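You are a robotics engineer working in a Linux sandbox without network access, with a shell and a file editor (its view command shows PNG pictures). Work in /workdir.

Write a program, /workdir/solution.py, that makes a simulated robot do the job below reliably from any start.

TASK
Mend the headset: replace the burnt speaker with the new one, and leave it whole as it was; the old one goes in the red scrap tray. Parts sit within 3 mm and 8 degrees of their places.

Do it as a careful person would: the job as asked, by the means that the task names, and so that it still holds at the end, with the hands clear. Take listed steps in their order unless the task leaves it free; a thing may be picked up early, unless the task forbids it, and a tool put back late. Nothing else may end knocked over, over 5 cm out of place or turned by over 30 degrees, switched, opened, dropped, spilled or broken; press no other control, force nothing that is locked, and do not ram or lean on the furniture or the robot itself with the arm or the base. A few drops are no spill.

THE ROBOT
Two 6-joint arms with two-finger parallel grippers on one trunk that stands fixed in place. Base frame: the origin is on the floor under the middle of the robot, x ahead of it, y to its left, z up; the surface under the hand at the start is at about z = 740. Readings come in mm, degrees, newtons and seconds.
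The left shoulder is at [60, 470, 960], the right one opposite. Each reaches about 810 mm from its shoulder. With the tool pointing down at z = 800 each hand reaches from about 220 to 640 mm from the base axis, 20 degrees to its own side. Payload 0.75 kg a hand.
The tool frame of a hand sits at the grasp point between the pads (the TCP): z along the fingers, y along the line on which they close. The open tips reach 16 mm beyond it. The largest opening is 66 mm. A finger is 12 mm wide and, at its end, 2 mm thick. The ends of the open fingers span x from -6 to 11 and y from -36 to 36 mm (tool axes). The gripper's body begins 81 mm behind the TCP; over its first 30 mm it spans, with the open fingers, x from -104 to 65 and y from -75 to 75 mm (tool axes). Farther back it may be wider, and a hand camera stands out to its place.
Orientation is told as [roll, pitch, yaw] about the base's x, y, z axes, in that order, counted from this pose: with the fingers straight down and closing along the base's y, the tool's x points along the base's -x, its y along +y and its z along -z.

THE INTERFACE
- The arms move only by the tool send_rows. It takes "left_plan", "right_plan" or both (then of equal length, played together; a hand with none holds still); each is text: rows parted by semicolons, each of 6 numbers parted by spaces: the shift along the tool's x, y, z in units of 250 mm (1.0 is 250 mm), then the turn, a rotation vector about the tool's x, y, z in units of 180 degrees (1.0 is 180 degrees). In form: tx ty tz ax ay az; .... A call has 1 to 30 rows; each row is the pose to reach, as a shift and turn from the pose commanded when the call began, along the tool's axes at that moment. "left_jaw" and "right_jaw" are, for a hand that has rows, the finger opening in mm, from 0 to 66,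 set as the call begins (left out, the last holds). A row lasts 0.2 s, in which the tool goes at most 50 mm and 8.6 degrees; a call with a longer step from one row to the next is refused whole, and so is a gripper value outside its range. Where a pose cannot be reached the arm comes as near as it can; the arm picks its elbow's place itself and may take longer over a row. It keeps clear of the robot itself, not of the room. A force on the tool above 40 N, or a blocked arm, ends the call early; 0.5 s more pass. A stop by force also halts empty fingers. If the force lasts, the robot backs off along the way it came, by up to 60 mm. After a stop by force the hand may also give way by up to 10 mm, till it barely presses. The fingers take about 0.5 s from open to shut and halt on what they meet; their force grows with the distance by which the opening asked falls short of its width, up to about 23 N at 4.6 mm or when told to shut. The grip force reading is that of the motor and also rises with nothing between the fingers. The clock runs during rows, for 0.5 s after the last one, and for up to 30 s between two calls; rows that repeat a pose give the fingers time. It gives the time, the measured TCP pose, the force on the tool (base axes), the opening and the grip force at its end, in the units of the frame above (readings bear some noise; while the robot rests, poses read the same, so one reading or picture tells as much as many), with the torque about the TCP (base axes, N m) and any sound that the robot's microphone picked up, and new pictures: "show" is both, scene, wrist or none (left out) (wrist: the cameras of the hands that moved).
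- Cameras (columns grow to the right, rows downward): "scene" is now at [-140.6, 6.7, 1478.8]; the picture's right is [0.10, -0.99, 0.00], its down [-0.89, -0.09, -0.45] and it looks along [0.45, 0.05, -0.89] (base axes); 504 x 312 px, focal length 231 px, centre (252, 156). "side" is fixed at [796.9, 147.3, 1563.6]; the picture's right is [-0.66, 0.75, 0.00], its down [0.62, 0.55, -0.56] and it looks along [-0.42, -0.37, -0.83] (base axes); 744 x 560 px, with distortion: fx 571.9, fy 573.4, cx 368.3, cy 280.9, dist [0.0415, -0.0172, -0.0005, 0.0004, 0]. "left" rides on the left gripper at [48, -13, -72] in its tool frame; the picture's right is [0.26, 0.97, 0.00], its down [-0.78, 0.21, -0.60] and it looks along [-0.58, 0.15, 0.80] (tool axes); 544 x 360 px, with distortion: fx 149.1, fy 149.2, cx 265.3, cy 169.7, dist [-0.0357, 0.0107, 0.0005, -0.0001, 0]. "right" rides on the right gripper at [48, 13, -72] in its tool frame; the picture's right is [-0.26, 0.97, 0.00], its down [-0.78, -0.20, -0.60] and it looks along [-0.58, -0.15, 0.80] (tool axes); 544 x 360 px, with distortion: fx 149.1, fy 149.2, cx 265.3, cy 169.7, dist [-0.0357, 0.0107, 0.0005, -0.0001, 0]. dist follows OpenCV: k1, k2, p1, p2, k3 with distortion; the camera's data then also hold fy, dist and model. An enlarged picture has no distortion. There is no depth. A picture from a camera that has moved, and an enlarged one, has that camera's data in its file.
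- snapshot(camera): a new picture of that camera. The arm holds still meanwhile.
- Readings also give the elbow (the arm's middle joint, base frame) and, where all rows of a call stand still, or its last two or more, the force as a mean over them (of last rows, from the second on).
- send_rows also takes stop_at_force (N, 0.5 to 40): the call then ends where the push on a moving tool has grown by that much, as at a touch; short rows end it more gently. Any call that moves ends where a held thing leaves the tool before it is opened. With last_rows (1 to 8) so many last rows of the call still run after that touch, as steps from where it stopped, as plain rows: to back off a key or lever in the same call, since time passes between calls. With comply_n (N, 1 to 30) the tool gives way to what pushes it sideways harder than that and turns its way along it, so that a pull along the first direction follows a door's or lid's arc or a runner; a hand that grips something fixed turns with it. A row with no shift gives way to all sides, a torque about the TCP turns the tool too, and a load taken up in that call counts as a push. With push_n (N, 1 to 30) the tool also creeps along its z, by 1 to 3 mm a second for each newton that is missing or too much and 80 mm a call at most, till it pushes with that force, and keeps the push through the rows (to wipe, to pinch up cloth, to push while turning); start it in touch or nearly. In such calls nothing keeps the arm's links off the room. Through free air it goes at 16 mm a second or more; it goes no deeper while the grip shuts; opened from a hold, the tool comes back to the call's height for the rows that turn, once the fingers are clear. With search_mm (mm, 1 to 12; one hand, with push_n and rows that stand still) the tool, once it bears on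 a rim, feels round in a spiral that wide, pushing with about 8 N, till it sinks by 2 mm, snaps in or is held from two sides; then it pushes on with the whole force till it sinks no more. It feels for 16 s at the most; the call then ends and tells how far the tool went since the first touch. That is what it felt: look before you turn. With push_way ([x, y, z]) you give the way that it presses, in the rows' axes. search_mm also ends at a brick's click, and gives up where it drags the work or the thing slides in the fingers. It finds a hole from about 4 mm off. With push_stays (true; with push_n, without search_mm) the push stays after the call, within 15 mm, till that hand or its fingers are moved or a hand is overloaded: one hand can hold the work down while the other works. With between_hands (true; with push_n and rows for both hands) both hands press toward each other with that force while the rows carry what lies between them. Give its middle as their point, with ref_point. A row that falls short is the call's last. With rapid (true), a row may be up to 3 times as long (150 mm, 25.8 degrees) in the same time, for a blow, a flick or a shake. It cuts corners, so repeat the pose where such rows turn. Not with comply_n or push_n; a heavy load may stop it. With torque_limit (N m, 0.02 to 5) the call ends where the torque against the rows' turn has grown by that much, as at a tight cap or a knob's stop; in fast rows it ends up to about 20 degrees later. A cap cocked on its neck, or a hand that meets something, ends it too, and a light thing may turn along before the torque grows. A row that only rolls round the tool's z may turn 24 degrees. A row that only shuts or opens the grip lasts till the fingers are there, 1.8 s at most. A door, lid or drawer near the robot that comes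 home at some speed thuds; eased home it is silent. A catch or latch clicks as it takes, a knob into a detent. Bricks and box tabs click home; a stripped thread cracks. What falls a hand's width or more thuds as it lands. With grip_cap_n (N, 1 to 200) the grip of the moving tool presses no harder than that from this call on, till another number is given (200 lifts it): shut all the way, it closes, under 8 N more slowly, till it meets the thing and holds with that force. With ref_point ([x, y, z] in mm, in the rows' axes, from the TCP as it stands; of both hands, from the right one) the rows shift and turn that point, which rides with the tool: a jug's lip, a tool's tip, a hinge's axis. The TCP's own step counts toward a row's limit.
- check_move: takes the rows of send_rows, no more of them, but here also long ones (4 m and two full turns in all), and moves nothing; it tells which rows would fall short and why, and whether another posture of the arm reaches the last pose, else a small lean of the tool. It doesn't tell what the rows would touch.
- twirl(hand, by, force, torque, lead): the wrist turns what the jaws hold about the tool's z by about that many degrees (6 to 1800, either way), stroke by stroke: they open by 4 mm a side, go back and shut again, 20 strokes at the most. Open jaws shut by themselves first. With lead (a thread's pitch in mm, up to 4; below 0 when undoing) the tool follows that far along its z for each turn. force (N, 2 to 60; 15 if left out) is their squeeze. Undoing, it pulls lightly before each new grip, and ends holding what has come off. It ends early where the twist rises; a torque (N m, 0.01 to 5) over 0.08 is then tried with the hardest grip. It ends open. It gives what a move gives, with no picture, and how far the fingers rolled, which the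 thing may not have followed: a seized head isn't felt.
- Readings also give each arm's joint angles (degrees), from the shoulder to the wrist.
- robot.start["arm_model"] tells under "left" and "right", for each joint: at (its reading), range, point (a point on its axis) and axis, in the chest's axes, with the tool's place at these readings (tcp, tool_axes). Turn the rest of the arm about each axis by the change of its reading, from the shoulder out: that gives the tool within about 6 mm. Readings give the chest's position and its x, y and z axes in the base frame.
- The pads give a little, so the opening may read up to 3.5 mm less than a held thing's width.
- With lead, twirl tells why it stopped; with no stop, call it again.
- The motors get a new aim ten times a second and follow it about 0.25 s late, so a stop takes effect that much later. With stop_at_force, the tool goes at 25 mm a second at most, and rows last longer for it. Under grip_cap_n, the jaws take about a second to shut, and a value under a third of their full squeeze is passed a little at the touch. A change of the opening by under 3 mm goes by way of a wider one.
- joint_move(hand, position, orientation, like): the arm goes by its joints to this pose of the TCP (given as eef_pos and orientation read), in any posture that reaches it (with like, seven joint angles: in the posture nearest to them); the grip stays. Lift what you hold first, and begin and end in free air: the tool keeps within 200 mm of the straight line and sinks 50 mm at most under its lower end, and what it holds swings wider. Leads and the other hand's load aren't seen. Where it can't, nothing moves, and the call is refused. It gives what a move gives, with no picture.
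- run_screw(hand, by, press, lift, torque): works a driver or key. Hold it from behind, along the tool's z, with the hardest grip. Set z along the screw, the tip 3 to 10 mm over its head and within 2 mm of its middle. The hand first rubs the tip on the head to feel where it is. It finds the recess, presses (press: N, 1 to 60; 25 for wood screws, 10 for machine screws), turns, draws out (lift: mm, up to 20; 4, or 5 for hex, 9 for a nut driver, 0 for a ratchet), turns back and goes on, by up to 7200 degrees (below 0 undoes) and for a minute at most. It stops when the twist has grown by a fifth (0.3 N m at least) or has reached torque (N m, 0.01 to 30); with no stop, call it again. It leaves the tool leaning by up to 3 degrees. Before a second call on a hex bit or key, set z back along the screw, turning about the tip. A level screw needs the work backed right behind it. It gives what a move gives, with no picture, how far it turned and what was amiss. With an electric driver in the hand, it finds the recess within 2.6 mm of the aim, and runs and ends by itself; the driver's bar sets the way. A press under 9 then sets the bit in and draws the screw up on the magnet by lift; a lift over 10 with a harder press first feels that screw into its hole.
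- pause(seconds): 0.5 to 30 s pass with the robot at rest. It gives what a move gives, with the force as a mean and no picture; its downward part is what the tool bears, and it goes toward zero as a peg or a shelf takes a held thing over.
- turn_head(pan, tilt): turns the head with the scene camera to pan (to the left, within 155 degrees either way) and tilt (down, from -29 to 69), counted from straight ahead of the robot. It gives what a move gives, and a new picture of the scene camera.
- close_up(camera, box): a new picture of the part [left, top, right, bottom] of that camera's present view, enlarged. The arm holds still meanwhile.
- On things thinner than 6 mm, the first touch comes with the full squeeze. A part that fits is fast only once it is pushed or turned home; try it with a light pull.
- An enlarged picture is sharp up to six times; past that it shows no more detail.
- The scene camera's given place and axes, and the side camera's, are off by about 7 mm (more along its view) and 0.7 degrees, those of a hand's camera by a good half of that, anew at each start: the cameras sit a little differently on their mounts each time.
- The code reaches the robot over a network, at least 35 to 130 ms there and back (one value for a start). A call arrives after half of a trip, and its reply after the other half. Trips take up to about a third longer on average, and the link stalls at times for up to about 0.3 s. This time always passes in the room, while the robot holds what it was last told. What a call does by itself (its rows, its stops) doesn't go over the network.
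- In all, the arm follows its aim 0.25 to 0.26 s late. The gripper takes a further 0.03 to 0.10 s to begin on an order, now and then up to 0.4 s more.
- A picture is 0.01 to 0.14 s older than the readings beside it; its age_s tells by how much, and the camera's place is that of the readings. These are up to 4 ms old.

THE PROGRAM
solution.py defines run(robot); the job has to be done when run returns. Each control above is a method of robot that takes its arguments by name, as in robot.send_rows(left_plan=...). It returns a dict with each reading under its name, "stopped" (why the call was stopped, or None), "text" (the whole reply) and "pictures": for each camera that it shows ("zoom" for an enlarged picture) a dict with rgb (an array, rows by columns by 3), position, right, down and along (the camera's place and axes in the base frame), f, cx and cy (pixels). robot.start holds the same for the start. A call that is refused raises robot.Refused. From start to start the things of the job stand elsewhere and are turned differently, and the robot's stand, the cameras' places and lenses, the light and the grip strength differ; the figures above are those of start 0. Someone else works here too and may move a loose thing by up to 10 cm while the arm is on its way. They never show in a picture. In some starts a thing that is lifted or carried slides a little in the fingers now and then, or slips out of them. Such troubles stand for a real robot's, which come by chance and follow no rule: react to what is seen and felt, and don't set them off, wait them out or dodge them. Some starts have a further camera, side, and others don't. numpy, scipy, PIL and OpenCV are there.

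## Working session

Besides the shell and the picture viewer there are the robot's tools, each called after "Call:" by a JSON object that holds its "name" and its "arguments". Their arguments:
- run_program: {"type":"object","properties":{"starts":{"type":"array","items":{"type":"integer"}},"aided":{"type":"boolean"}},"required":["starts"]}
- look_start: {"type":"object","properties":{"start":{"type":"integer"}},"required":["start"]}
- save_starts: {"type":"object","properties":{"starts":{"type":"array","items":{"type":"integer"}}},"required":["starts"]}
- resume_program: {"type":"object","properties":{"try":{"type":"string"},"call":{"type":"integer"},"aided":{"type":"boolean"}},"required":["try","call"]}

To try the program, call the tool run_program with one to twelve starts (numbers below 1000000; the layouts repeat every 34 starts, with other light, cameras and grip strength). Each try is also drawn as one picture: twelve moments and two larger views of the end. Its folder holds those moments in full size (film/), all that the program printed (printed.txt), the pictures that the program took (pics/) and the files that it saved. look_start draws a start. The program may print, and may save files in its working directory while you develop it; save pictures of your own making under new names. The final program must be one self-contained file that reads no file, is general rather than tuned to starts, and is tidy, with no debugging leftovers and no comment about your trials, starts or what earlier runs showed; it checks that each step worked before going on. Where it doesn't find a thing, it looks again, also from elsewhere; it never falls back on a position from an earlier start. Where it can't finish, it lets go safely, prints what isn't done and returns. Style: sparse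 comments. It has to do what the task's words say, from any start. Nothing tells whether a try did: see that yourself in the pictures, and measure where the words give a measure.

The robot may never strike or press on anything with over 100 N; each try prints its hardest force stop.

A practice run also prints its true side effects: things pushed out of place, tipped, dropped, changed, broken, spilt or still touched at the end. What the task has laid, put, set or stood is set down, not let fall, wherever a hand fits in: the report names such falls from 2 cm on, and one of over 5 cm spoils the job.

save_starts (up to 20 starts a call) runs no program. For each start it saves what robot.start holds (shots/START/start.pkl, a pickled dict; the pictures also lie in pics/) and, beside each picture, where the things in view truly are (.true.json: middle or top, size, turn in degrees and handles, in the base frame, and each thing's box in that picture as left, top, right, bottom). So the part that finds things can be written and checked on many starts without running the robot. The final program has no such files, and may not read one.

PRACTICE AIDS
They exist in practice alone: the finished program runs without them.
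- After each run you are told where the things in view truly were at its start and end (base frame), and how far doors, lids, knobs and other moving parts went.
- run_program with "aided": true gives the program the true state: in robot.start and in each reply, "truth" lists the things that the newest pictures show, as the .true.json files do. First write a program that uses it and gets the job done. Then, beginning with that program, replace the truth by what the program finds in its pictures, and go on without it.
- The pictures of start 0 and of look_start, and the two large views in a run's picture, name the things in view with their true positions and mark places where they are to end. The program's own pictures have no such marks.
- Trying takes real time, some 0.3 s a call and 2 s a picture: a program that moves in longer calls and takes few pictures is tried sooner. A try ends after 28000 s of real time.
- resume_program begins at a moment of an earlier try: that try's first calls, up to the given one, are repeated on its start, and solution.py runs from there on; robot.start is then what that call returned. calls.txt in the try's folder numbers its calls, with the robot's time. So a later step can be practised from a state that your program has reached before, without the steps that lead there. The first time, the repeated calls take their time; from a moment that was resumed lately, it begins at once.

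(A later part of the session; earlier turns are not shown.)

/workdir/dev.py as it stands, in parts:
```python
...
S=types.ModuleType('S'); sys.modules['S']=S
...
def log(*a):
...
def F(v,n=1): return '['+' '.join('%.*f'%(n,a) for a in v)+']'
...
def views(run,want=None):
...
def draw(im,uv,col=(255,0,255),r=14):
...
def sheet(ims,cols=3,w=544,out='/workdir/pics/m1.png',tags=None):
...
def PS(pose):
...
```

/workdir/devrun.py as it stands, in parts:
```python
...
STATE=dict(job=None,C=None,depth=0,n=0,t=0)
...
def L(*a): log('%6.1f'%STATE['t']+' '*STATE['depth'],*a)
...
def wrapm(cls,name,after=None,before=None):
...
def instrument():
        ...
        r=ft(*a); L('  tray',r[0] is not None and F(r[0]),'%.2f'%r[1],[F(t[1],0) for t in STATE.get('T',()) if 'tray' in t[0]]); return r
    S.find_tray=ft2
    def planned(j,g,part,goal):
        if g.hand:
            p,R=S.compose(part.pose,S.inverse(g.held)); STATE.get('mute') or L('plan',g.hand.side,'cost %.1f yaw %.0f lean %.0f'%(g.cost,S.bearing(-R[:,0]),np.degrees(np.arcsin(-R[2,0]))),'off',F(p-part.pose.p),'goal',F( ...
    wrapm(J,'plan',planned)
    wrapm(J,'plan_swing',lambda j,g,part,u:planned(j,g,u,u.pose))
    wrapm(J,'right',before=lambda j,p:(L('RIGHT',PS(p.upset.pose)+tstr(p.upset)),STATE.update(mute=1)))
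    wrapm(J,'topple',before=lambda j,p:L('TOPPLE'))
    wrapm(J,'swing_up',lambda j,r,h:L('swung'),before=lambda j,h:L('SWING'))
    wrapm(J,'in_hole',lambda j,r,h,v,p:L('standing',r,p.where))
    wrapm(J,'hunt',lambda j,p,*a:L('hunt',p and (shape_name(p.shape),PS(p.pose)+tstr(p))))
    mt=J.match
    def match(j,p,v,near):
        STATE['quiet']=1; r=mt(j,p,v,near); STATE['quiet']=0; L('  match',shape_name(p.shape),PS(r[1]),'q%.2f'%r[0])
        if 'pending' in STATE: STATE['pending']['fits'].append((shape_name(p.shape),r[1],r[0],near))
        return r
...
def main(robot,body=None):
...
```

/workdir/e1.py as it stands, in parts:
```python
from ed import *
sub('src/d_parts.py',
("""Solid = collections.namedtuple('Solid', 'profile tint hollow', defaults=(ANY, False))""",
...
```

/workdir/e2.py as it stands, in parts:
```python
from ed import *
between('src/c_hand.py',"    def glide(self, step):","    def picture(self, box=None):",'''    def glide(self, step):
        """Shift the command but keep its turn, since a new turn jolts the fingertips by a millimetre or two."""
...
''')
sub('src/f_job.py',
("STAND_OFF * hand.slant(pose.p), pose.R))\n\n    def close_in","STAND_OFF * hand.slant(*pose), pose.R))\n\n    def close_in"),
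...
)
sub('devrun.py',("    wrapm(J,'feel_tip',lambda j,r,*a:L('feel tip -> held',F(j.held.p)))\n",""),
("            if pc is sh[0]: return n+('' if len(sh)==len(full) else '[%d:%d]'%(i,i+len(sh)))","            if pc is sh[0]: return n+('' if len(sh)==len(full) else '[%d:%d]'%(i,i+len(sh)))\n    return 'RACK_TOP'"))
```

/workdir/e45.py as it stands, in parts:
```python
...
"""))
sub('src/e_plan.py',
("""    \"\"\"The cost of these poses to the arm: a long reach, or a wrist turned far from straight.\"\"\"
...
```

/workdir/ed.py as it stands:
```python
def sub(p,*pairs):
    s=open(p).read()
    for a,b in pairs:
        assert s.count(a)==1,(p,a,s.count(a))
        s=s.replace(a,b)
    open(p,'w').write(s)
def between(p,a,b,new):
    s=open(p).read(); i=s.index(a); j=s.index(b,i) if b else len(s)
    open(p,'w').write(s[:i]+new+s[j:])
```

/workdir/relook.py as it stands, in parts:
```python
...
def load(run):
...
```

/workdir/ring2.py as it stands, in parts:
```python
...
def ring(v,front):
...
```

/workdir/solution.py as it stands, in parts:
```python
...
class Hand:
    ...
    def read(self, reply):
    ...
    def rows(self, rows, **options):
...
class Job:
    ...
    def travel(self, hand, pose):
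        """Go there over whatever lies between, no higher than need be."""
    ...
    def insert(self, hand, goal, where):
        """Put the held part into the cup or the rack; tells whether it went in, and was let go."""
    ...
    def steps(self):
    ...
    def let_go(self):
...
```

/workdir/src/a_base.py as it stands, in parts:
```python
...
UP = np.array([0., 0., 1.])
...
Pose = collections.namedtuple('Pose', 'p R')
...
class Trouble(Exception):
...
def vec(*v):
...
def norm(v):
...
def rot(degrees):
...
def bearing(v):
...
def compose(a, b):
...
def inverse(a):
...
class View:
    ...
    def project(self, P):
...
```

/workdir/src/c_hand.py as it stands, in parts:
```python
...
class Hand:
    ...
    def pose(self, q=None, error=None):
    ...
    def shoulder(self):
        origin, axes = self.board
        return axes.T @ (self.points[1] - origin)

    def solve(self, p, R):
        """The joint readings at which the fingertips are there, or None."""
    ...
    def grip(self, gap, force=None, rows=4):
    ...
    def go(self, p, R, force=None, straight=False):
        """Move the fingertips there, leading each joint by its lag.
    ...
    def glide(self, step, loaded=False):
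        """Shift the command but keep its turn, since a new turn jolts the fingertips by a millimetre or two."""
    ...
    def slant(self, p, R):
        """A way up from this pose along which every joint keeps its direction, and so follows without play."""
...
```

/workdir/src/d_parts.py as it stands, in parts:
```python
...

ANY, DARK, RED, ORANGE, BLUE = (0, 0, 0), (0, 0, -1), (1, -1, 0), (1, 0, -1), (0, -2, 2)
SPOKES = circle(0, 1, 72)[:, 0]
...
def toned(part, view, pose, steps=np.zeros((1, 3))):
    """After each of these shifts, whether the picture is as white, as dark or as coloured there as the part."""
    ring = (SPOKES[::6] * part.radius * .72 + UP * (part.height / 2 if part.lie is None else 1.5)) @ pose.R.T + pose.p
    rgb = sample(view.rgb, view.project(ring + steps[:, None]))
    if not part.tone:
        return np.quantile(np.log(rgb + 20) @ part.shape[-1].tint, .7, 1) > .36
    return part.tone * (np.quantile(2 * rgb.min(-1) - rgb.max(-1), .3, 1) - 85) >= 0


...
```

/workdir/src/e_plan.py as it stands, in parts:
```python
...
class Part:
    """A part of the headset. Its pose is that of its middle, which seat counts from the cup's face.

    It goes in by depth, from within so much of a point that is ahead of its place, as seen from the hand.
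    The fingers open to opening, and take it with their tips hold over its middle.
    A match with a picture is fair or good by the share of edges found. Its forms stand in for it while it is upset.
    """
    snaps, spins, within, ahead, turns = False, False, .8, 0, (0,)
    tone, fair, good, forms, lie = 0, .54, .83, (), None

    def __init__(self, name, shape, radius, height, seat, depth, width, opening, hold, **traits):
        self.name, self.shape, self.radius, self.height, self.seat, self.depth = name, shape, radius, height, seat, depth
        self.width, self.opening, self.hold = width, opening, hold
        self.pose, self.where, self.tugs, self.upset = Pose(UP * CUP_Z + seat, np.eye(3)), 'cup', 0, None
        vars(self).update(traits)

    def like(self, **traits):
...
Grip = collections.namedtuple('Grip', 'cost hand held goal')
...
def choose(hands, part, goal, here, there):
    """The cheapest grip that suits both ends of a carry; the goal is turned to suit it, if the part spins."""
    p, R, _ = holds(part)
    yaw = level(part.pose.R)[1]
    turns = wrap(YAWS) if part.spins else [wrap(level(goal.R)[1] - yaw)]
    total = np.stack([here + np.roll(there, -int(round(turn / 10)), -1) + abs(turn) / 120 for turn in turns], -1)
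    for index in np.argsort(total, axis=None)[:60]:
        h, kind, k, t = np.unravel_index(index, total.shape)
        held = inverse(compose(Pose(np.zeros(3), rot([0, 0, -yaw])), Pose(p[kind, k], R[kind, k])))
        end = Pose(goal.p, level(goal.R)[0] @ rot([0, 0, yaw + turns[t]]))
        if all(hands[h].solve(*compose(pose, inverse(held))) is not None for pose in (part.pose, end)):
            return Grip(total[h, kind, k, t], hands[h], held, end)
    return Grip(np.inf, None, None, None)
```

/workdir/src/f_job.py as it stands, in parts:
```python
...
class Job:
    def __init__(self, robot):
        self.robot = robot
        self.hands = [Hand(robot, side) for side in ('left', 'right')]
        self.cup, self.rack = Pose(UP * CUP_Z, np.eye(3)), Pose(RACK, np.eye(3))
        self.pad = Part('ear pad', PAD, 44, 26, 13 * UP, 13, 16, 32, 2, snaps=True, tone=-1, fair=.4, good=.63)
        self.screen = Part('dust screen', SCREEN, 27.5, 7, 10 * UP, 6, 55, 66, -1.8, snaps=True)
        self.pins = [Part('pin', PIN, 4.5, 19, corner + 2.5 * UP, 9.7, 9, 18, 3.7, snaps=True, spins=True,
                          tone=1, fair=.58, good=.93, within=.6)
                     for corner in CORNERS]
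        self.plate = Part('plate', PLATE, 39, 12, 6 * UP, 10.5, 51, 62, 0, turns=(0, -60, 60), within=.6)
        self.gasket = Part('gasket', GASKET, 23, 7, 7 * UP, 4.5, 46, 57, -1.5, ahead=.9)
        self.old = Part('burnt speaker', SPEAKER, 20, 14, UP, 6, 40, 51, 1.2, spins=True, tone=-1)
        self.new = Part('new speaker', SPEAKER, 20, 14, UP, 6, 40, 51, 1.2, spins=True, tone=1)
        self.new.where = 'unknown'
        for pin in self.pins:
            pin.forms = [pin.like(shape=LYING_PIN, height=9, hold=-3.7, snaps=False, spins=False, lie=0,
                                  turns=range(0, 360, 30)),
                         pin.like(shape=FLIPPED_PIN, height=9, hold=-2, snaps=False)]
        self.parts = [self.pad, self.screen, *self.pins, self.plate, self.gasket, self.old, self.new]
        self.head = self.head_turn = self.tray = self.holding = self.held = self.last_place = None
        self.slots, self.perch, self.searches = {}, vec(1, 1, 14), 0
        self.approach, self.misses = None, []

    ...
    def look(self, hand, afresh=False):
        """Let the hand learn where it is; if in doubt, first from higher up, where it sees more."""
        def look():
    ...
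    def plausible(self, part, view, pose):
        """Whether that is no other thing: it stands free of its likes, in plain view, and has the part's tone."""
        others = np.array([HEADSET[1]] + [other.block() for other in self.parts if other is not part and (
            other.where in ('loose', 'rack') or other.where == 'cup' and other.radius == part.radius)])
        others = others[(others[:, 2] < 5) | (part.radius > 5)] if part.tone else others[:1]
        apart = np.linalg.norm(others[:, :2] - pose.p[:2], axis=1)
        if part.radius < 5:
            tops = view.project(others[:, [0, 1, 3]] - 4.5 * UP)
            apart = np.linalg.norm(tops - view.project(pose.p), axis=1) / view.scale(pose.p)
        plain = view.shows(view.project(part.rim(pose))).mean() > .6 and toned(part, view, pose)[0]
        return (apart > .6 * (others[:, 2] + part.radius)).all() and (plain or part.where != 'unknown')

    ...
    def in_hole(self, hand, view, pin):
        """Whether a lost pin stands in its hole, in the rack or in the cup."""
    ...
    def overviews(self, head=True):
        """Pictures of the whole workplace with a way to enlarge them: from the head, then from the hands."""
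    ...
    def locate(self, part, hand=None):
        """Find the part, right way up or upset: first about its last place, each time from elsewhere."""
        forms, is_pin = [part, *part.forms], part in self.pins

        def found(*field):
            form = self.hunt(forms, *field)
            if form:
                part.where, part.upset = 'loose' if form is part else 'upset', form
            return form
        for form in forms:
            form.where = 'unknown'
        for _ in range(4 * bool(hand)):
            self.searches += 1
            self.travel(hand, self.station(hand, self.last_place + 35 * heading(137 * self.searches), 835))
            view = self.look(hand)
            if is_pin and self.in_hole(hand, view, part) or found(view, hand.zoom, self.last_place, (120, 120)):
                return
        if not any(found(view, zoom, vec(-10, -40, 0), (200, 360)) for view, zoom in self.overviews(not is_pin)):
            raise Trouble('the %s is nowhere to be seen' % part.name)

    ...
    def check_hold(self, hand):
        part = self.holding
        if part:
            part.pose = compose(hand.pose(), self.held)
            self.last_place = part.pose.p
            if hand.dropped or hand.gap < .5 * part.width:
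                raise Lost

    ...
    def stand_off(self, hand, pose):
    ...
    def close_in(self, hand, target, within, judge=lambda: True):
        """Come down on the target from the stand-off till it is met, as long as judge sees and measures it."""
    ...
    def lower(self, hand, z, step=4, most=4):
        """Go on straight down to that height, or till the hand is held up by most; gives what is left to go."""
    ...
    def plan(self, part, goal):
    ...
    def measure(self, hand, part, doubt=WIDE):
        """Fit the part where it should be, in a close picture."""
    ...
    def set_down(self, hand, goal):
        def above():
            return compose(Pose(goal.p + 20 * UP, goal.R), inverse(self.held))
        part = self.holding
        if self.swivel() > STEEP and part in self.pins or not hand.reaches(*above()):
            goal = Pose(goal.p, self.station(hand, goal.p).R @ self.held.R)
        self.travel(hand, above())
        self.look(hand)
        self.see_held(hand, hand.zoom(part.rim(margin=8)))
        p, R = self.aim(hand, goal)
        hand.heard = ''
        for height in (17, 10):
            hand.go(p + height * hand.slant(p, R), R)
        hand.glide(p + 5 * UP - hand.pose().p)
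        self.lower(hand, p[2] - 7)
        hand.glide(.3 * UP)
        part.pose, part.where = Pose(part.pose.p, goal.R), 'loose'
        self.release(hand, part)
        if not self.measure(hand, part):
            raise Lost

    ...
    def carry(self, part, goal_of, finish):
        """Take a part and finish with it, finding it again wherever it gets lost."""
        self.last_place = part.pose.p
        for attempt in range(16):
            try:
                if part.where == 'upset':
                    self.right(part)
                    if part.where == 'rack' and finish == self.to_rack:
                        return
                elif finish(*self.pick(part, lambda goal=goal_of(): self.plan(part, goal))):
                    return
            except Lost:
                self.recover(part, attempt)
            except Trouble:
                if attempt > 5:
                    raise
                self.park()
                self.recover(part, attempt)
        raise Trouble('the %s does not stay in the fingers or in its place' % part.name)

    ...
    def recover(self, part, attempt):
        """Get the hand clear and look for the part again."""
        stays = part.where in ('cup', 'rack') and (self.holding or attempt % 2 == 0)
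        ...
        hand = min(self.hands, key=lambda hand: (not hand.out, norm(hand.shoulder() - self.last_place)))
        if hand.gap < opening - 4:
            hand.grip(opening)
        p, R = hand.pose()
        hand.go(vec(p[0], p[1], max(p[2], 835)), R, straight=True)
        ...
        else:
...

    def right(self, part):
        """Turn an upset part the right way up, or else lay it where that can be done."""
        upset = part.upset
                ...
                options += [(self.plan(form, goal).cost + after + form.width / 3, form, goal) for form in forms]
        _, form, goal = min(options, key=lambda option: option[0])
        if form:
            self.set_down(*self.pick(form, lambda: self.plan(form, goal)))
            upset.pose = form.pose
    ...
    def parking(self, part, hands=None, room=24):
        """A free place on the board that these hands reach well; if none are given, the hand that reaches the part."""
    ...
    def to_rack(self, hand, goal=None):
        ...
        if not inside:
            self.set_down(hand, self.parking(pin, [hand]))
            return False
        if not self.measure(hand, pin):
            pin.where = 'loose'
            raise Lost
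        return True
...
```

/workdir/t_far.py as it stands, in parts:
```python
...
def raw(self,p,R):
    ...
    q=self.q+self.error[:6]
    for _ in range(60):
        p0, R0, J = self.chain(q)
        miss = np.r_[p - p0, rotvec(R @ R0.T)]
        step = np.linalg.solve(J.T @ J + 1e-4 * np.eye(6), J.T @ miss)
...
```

View /workdir/pics/m1.png

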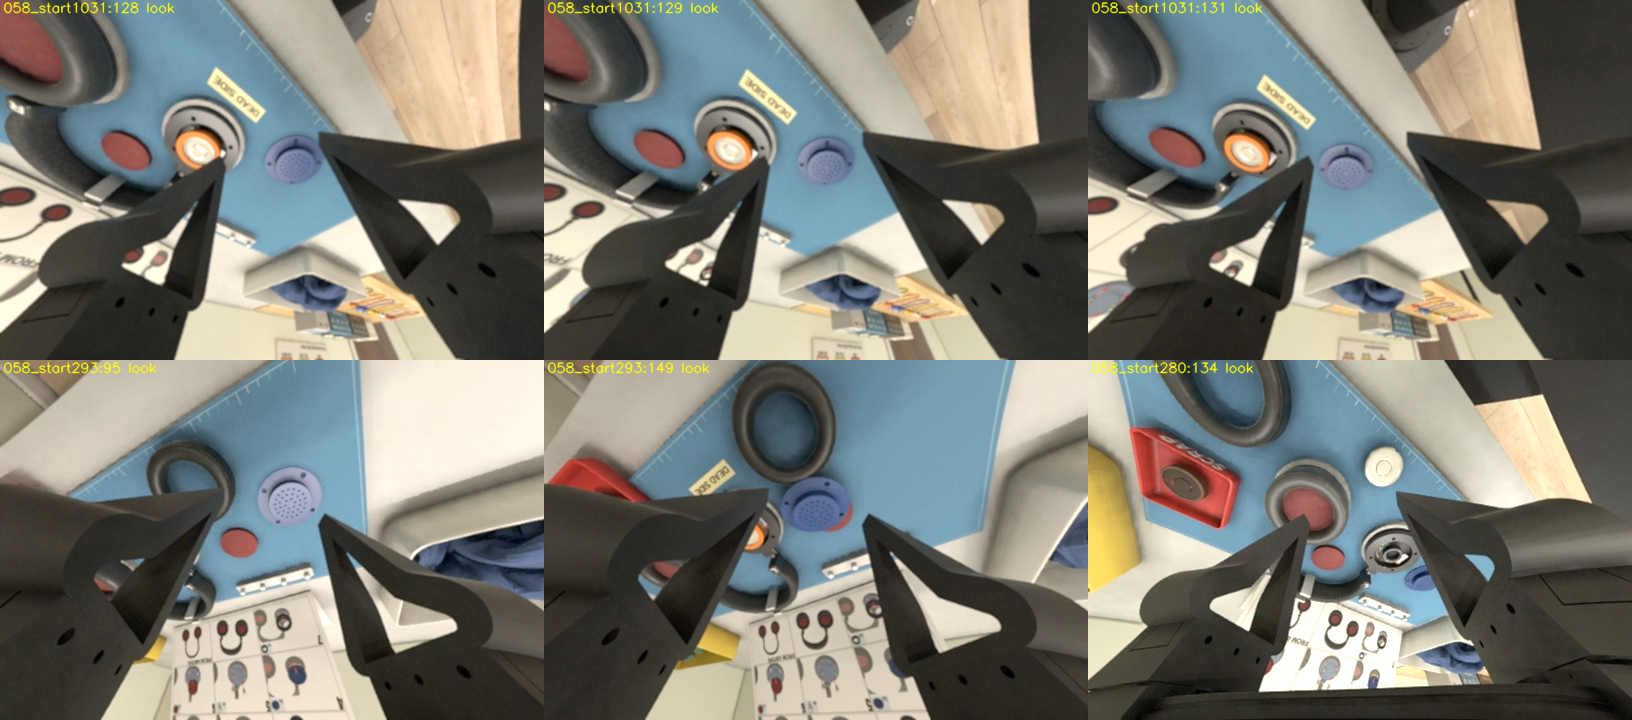

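```bash
cd /workdir && python3 - <<'E'
from ed import *
sub('src/d_parts.py',("""    if not part.tone:
        return np.quantile(np.log(rgb + 20) @ part.shape[-1].tint, .7, 1) > .36
""","""    if part.hue:
        return np.quantile(np.log(rgb + 20) @ part.hue, .7, 1) > .3
"""),("ANY, DARK, RED, ORANGE, BLUE = (0, 0, 0), (0, 0, -1), (1, -1, 0), (1, 0, -1), (0, -2, 2)",
"ANY, DARK, RED, ORANGE, BLUE, INDIGO = (0, 0, 0), (0, 0, -1), (1, -1, 0), (1, 0, -1), (0, -2, 2), (1.5, -4.5, 3)"))
sub('src/e_plan.py',("tone, fair, good, forms, lie = 0, .54, .83, (), None","tone, hue, fair, good, forms, lie = 0, None, .54, .83, (), None"))
sub('src/f_job.py',
("6, 55, 66, -1.8, snaps=True)","6, 55, 66, -1.8, snaps=True, hue=RED)"),
("turns=(0, -60, 60), within=.6)","turns=(0, -60, 60), within=.6, hue=INDIGO)"),
("-1.5, ahead=.9)","-1.5, ahead=.9, hue=ORANGE)"),
("""        others = others[(others[:, 2] < 5) | (part.radius > 5)] if part.tone else others[:1]
""","""        others = others[:1] if part.hue else others[(others[:, 2] < 5) | (part.radius > 5)]
"""),
("""        for _ in range(4 * bool(hand)):
""","""        for k in range(4 * bool(hand)):
"""),
("""            if is_pin and self.in_hole(hand, view, part) or found(view, hand.zoom, self.last_place, (120, 120)):
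                return
        if not any(found(view, zoom, vec(-10, -40, 0), (200, 360)) for view, zoom in self.overviews(not is_pin)):
""","""            if is_pin and self.in_hole(hand, view, part):
                return
            for ways in [self.rests] + [self.perches] * (k > 0 and not is_pin):
                if found(view, hand.zoom, self.last_place, (120, 120), ways):
                    return
        if not any(found(*view, vec(-10, -40, 0), (200, 360), self.rests) for view in self.overviews(not is_pin)):
"""),
# set_down notices a slip before the shut fingers go down
("""            hand.go(p + height * hand.slant(p, R), R)
        hand.glide(p + 5 * UP - hand.pose().p)
""","""            hand.go(p + height * hand.slant(p, R), R)
            self.check_hold(hand)
        hand.glide(p + 5 * UP - hand.pose().p)
"""),
("""        if hand.gap < opening - 4:
            hand.grip(opening)
""","""        # Empty fingers stay shut till they are clear, lest they open inside a ring.
        if 2 < hand.gap < opening - 4:
            hand.grip(opening)
"""),
("""        self.last_place = part.pose.p
        for attempt in range(16):
""","""        self.last_place, troubles = part.pose.p, 0
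        for attempt in range(24):
"""),
("""                if attempt > 5:
                    raise
""","""                troubles += 1
                if troubles > 5:
                    raise
"""),
("""            self.set_down(hand, self.parking(pin, [hand]))
            return False
        if not self.measure(hand, pin):
            pin.where = 'loose'
""","""            self.set_down(hand, self.parking(pin, [hand]))
        if not inside or not self.measure(hand, pin):
            pin.where = 'loose'
"""),
)
sub('src/c_hand.py',("return axes.T @ (self.points[1] - origin)","return axes.T @ (self.points[1] + self.error[6:] - origin)"))
E
export OMP_NUM_THREADS=1 OPENBLAS_NUM_THREADS=1; python3 ev_lost.py | cut -c1-90; grep -n "grip 0 ->" runs/058_start283/dev.txt | awk '{print $NF}' | sort -n | head -5; grep -A6 INJECT runs/058_start293/dev.txt | grep grip | head
```

```text
none  2s 058_start1031:128 plate [-51 104 757] t0 -> None
none  2s 058_start1031:129 plate [-51 104 757] t0 -> None
none  2s 058_start1031:131 plate [-51 104 757] t0 -> None
WRONG 1s 058_start280:134 new speaker [-82 -94 758] t0 -> ('[76.2 94.5 7.9]', '[-5.8 0.5 7
none  1s 058_start280:150 gasket [5 6 777] t22 -> None
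WRONG 1s 058_start283:159 new speaker [-61 -250 758] t0 -> ('[-9.3 -1.6 5.1]', '[-70.3 -25
none  4s 058_start283:206 plate [5 2 783] t12 -> None
none  4s 058_start283:208 plate [5 2 783] t12 -> None
none  4s 058_start283:209 plate [5 2 783] t12 -> None
none  2s 058_start293:149 plate [18 91 773] t13 -> None
WRONG 1s 058_start296:116 burnt speaker [-55 -326 761] t11 -> ('[6.7 -0.0 -14.7]', '[-48.3
61 ok 3 wrong of 72 mean 1.1 s max 4.1
7.8
7.8
7.8
7.8
7.9
 102.6  grip 66 -> 65.8
 104.8  grip 66 -> 65.8
 432.1  grip 62 -> 62.3
 435.1  grip 66 -> 65.7
 503.9  grip 57 -> 56.6
 506.4  grip 66 -> 65.6
 716.8  grip 62 -> 61.6
 720.0  grip 66 -> 65.9
```

```bash
cd /workdir && python3 - <<'E'
from ed import *
sub('src/e_plan.py',("""    for index in np.argsort(total, axis=None)[:60]:
        h, kind, k, t = np.unravel_index(index, total.shape)
""","""    for _ in range(60):
        h, kind, k, t = np.unravel_index(total.argmin(), total.shape)
"""),("""        if all(hands[h].solve(*compose(pose, inverse(held))) is not None for pose in (part.pose, end)):
            return Grip(total[h, kind, k, t], hands[h], held, end)
""","""        if hands[h].solve(*compose(part.pose, inverse(held))) is None:
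            total[h, kind, k] = np.inf
        elif hands[h].solve(*compose(end, inverse(held))) is None:
            total[h, kind, k, t] = np.inf
        else:
            return Grip(total[h, kind, k, t], hands[h], held, end)
"""))
E
python3 t_far.py | sed -n 3,14p | cut -c1-150
cat > t_band.py <<'E'
from dev import *
ims=[]
for d in views('058_start302',lambda d:d['k'] in (66,67,68,72,76,79)):
    v=d['view']; im=np.ascontiguousarray((255*(v.rgb.clip(0,255)/255)**.8).astype(np.uint8))
    for x,y,r,top in S.HEADSET:
        draw(im,v.project(S.SPOKES[::2]*r+(x,y,top+1)),(255,0,255),10); 
    for x in range(40,101,10):
        for y in (0,10,20): draw(im,v.project(S.vec(x,y,752)),(0,255,0),20)
    ims.append(im)
sheet(ims,3,544)
E
python3 t_band.py
```

```text
pin [23.0 23.0 769.5] ['50.8(50.8) yaw 260 lean 36 elbow 40 reach 584', '1.4(1.4) yaw 50 lean 12 elbow 74 reach 509']
pin [-23.0 23.0 769.5] ['1.5(1.5) yaw 310 lean 28 elbow 64 reach 539', '2.0(2.0) yaw 320 lean 16 elbow 71 reach 525']
pin [-23.0 -23.0 769.5] ['177.6(177.6) yaw 340 lean 36 elbow 39 reach 585', '0.9(0.9) yaw 40 lean 16 elbow 100 reach 426']
pin [23.0 -23.0 769.5] ['11.2(11.2) yaw 310 lean 36 elbow 41 reach 582', '2.0(2.0) yaw 130 lean 16 elbow 73 reach 519']
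slot [134.4 56.3 763.3] ['none(12.2)', '1.6(1.6) yaw 40 lean 28 elbow 56 reach 554']
slot [134.4 96.3 763.3] ['5.9(5.9) yaw 320 lean 32 elbow 47 reach 573', '5.1(5.1) yaw 40 lean 32 elbow 49 reach 569']
slot [134.4 136.3 763.3] ['2.1(2.1) yaw 320 lean 28 elbow 54 reach 559', '11.1(11.1) yaw 50 lean 36 elbow 39 reach 583']
slot [134.4 176.3 763.3] ['0.5(0.5) yaw 320 lean 24 elbow 60 reach 548', 'none(90.8)']
[23.0 23.0 769.5]  r   7.4 r  14.2 l  57.4 l  57.4
[-23.0 23.0 769.5]  r   5.2 l   8.9 l   3.8 l   2.4
[-23.0 -23.0 769.5]  r   7.6 r  13.6 r  21.7 -   inf
[23.0 -23.0 769.5]  r   5.2 r   9.7 l  16.9 l  17.0
```

View /workdir/pics/m1.png

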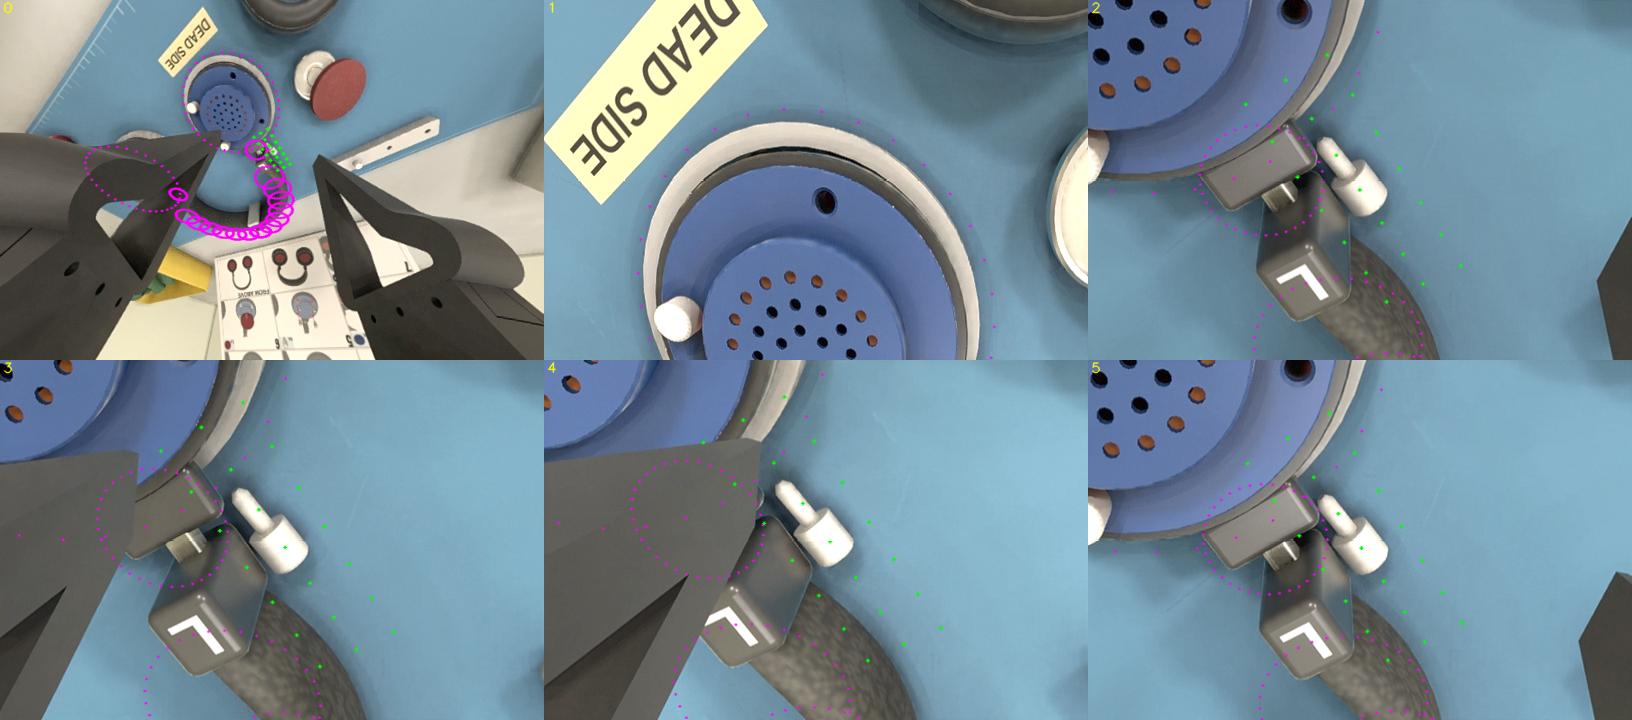

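```bash
cd /workdir && python3 - <<'E'
from ed import *
sub('src/f_job.py',("""    def right(self, part):
""","""    def sweep(self, pin):
        \"\"\"Push a lying pin that the fingers cannot get round away from what it lies against.\"\"\"
        def poke():
            return pin.like(pose=Pose(pin.pose.p - 3 * away, rot(15 * np.cross(UP, away))),
                            width=0, opening=0, hold=0, lie=None)

        def over():
            return compose(Pose(poke().pose.p + 8 * UP, poke().pose.R), inverse(held))
        blocks = self.blocks()
        room = np.linalg.norm((pin.pose.p + 25 * SPOKES)[:, None, :2] - blocks[:, :2], axis=-1) - blocks[:, 2]
        away = SPOKES[room.min(1).argmax()]
        _, hand, held, _ = self.plan(poke(), poke().pose)
        if hand is None:
            raise Trouble('no hand gets at the pin')
        self.stand_off(hand, over())
        self.look(hand)
        self.measure(hand, pin)
        hand.grip(0)
        self.close_in(hand, over, 1.2)
        self.lower(hand, over().p[2] - 11)
        for _ in range(4):
            hand.glide(6 * away)
        raise Lost

    def right(self, part):
"""),("""        _, form, goal = min(options, key=lambda option: option[0])
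        if form:
""","""        cost, form, goal = min(options, key=lambda option: option[0])
        if cost > 80 and part in self.pins:
            self.sweep(upset)
        if form:
"""))
sub('devrun.py',("""    wrapm(J,'topple',""","""    wrapm(J,'sweep',before=lambda j,p:(L('SWEEP',PS(p.pose)),STATE.update(mute=0)))
    wrapm(J,'topple',"""))
E
cat > t_sweep.py <<'E'
from dev import *
from S import *
class Rb: pass
r=Rb(); r.start=pickle.load(open('shots/2/start.pkl','rb')); j=Job(r)
for h in j.hands: h.board=Pose(vec(423,20,0),np.eye(3))
j.pad.where=j.screen.where='unknown'; j.tray=vec(-50,-250,755); pin=j.pins[0]; j.slots={p:k for k,p in enumerate(j.pins)}; pin.where='upset'; u=pin.upset=pin.forms[0]
class Stop(Exception): pass
def so(hand,pose):
    raise Stop('%s at %s z-axis %s yaw %.0f'%(hand.side,F(pose.p),F(pose.R[:,2],2),bearing(-pose.R[:,0])))
j.stand_off=so
def pk(f,plan): raise Stop('pick cost %.0f'%plan().cost)
j.pick=pk
for x,y,a in ((66.8,11.6,4),(66.8,-11.6,4),(0,52,0),(0,55,90),(37,37,-45),(118,100,90),(100,10,-10),(0,-69,0),(30,-69,90),(130,-30,130),(-52,0,90)):
    u.pose=Pose(vec(x,y,757),rot([0,0,a]))
    try: j.right(pin)
    except Stop as e: print((x,y,a),e)
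E
time python3 t_sweep.py
```

```text
(66.8, 11.6, 4) left at [67.0 9.1 767.0] z-axis [0.60 -0.11 -0.79] yaw 20
(66.8, -11.6, 4) right at [67.0 -9.1 767.0] z-axis [0.60 0.11 -0.79] yaw -20
(0, 52, 0) left at [-0.0 49.4 766.4] z-axis [-0.00 -0.63 -0.78] yaw -90
(0, 55, 90) pick cost 9
(37, 37, -45) left at [35.1 35.1 766.2] z-axis [-0.38 -0.43 -0.82] yaw -129
(118, 100, 90) pick cost 71
(100, 10, -10) left at [99.0 7.4 765.7] z-axis [0.09 -0.34 -0.94] yaw -27
(0, -69, 0) pick cost 3
(30, -69, 90) pick cost 10
(130, -30, 130) right at [131.4 -28.0 767.0] z-axis [0.69 0.26 -0.67] yaw -0
(-52, 0, 90) left at [-49.4 -0.0 766.4] z-axis [0.63 -0.00 -0.78] yaw 0
real	3m4.584s
user	3m3.143s
sys	0m0.716s
```

```bash
cd /workdir && cat > exp_sweep.py <<'E'
import sys; sys.path.insert(0,'/workdir')
import devrun, numpy as np
from devrun import S, L, PS
SPOTS=[(60,19,797),(66,22,800),(48,32,786),(33,42,785),(5,53,784),(-30,44,784),(117,100,782),(88,18,802),(56,-19,797),(-52,-12,784),(118,130,782),(54,24,793)]
def body(robot):
    job=S.Job(robot); devrun.STATE['cap']=720
    rng=np.random.default_rng(int(abs(sum(robot.start['left_eef_pos'])*10)))
    to_rack=S.Job.to_rack; done=set()
    def to_rack2(j,h,goal=None):
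        p=j.holding
        if p not in done and len(done)<3:
            done.add(p); P=S.vec(*SPOTS[rng.integers(len(SPOTS))])
            pose=S.compose(S.Pose(P,p.pose.R),S.inverse(j.held)); j.travel(h,pose)
            L('INJECT',p.name,PS(S.compose(h.pose(),j.held)))
            h.read(h.rows(np.zeros((4,6)),**{h.side+'_jaw':17})); h.read(h.rows(np.zeros((4,6)),**{h.side+'_jaw':0})); j.check_hold(h)
        elif p not in done: raise S.Trouble('enough')
        return to_rack(j,h,goal)
    S.Job.to_rack=to_rack2
    carry=S.Job.carry
    def carry2(j,part,*a):
        if part in j.pins and len(done)==3: raise S.Trouble('enough')
        try: carry(j,part,*a)
        except S.Trouble as t: L('TROUBLE',t); j.holding=None; part.where='unknown'
    S.Job.carry=carry2
    try:
        for name,step in list(job.steps())[:4]: step()
    except S.Trouble as t: print('Stopped',t)
    job.let_go()
def run(robot): devrun.main(robot,body)
E
cp exp_sweep.py solution.py
```

```text
(no output)
```

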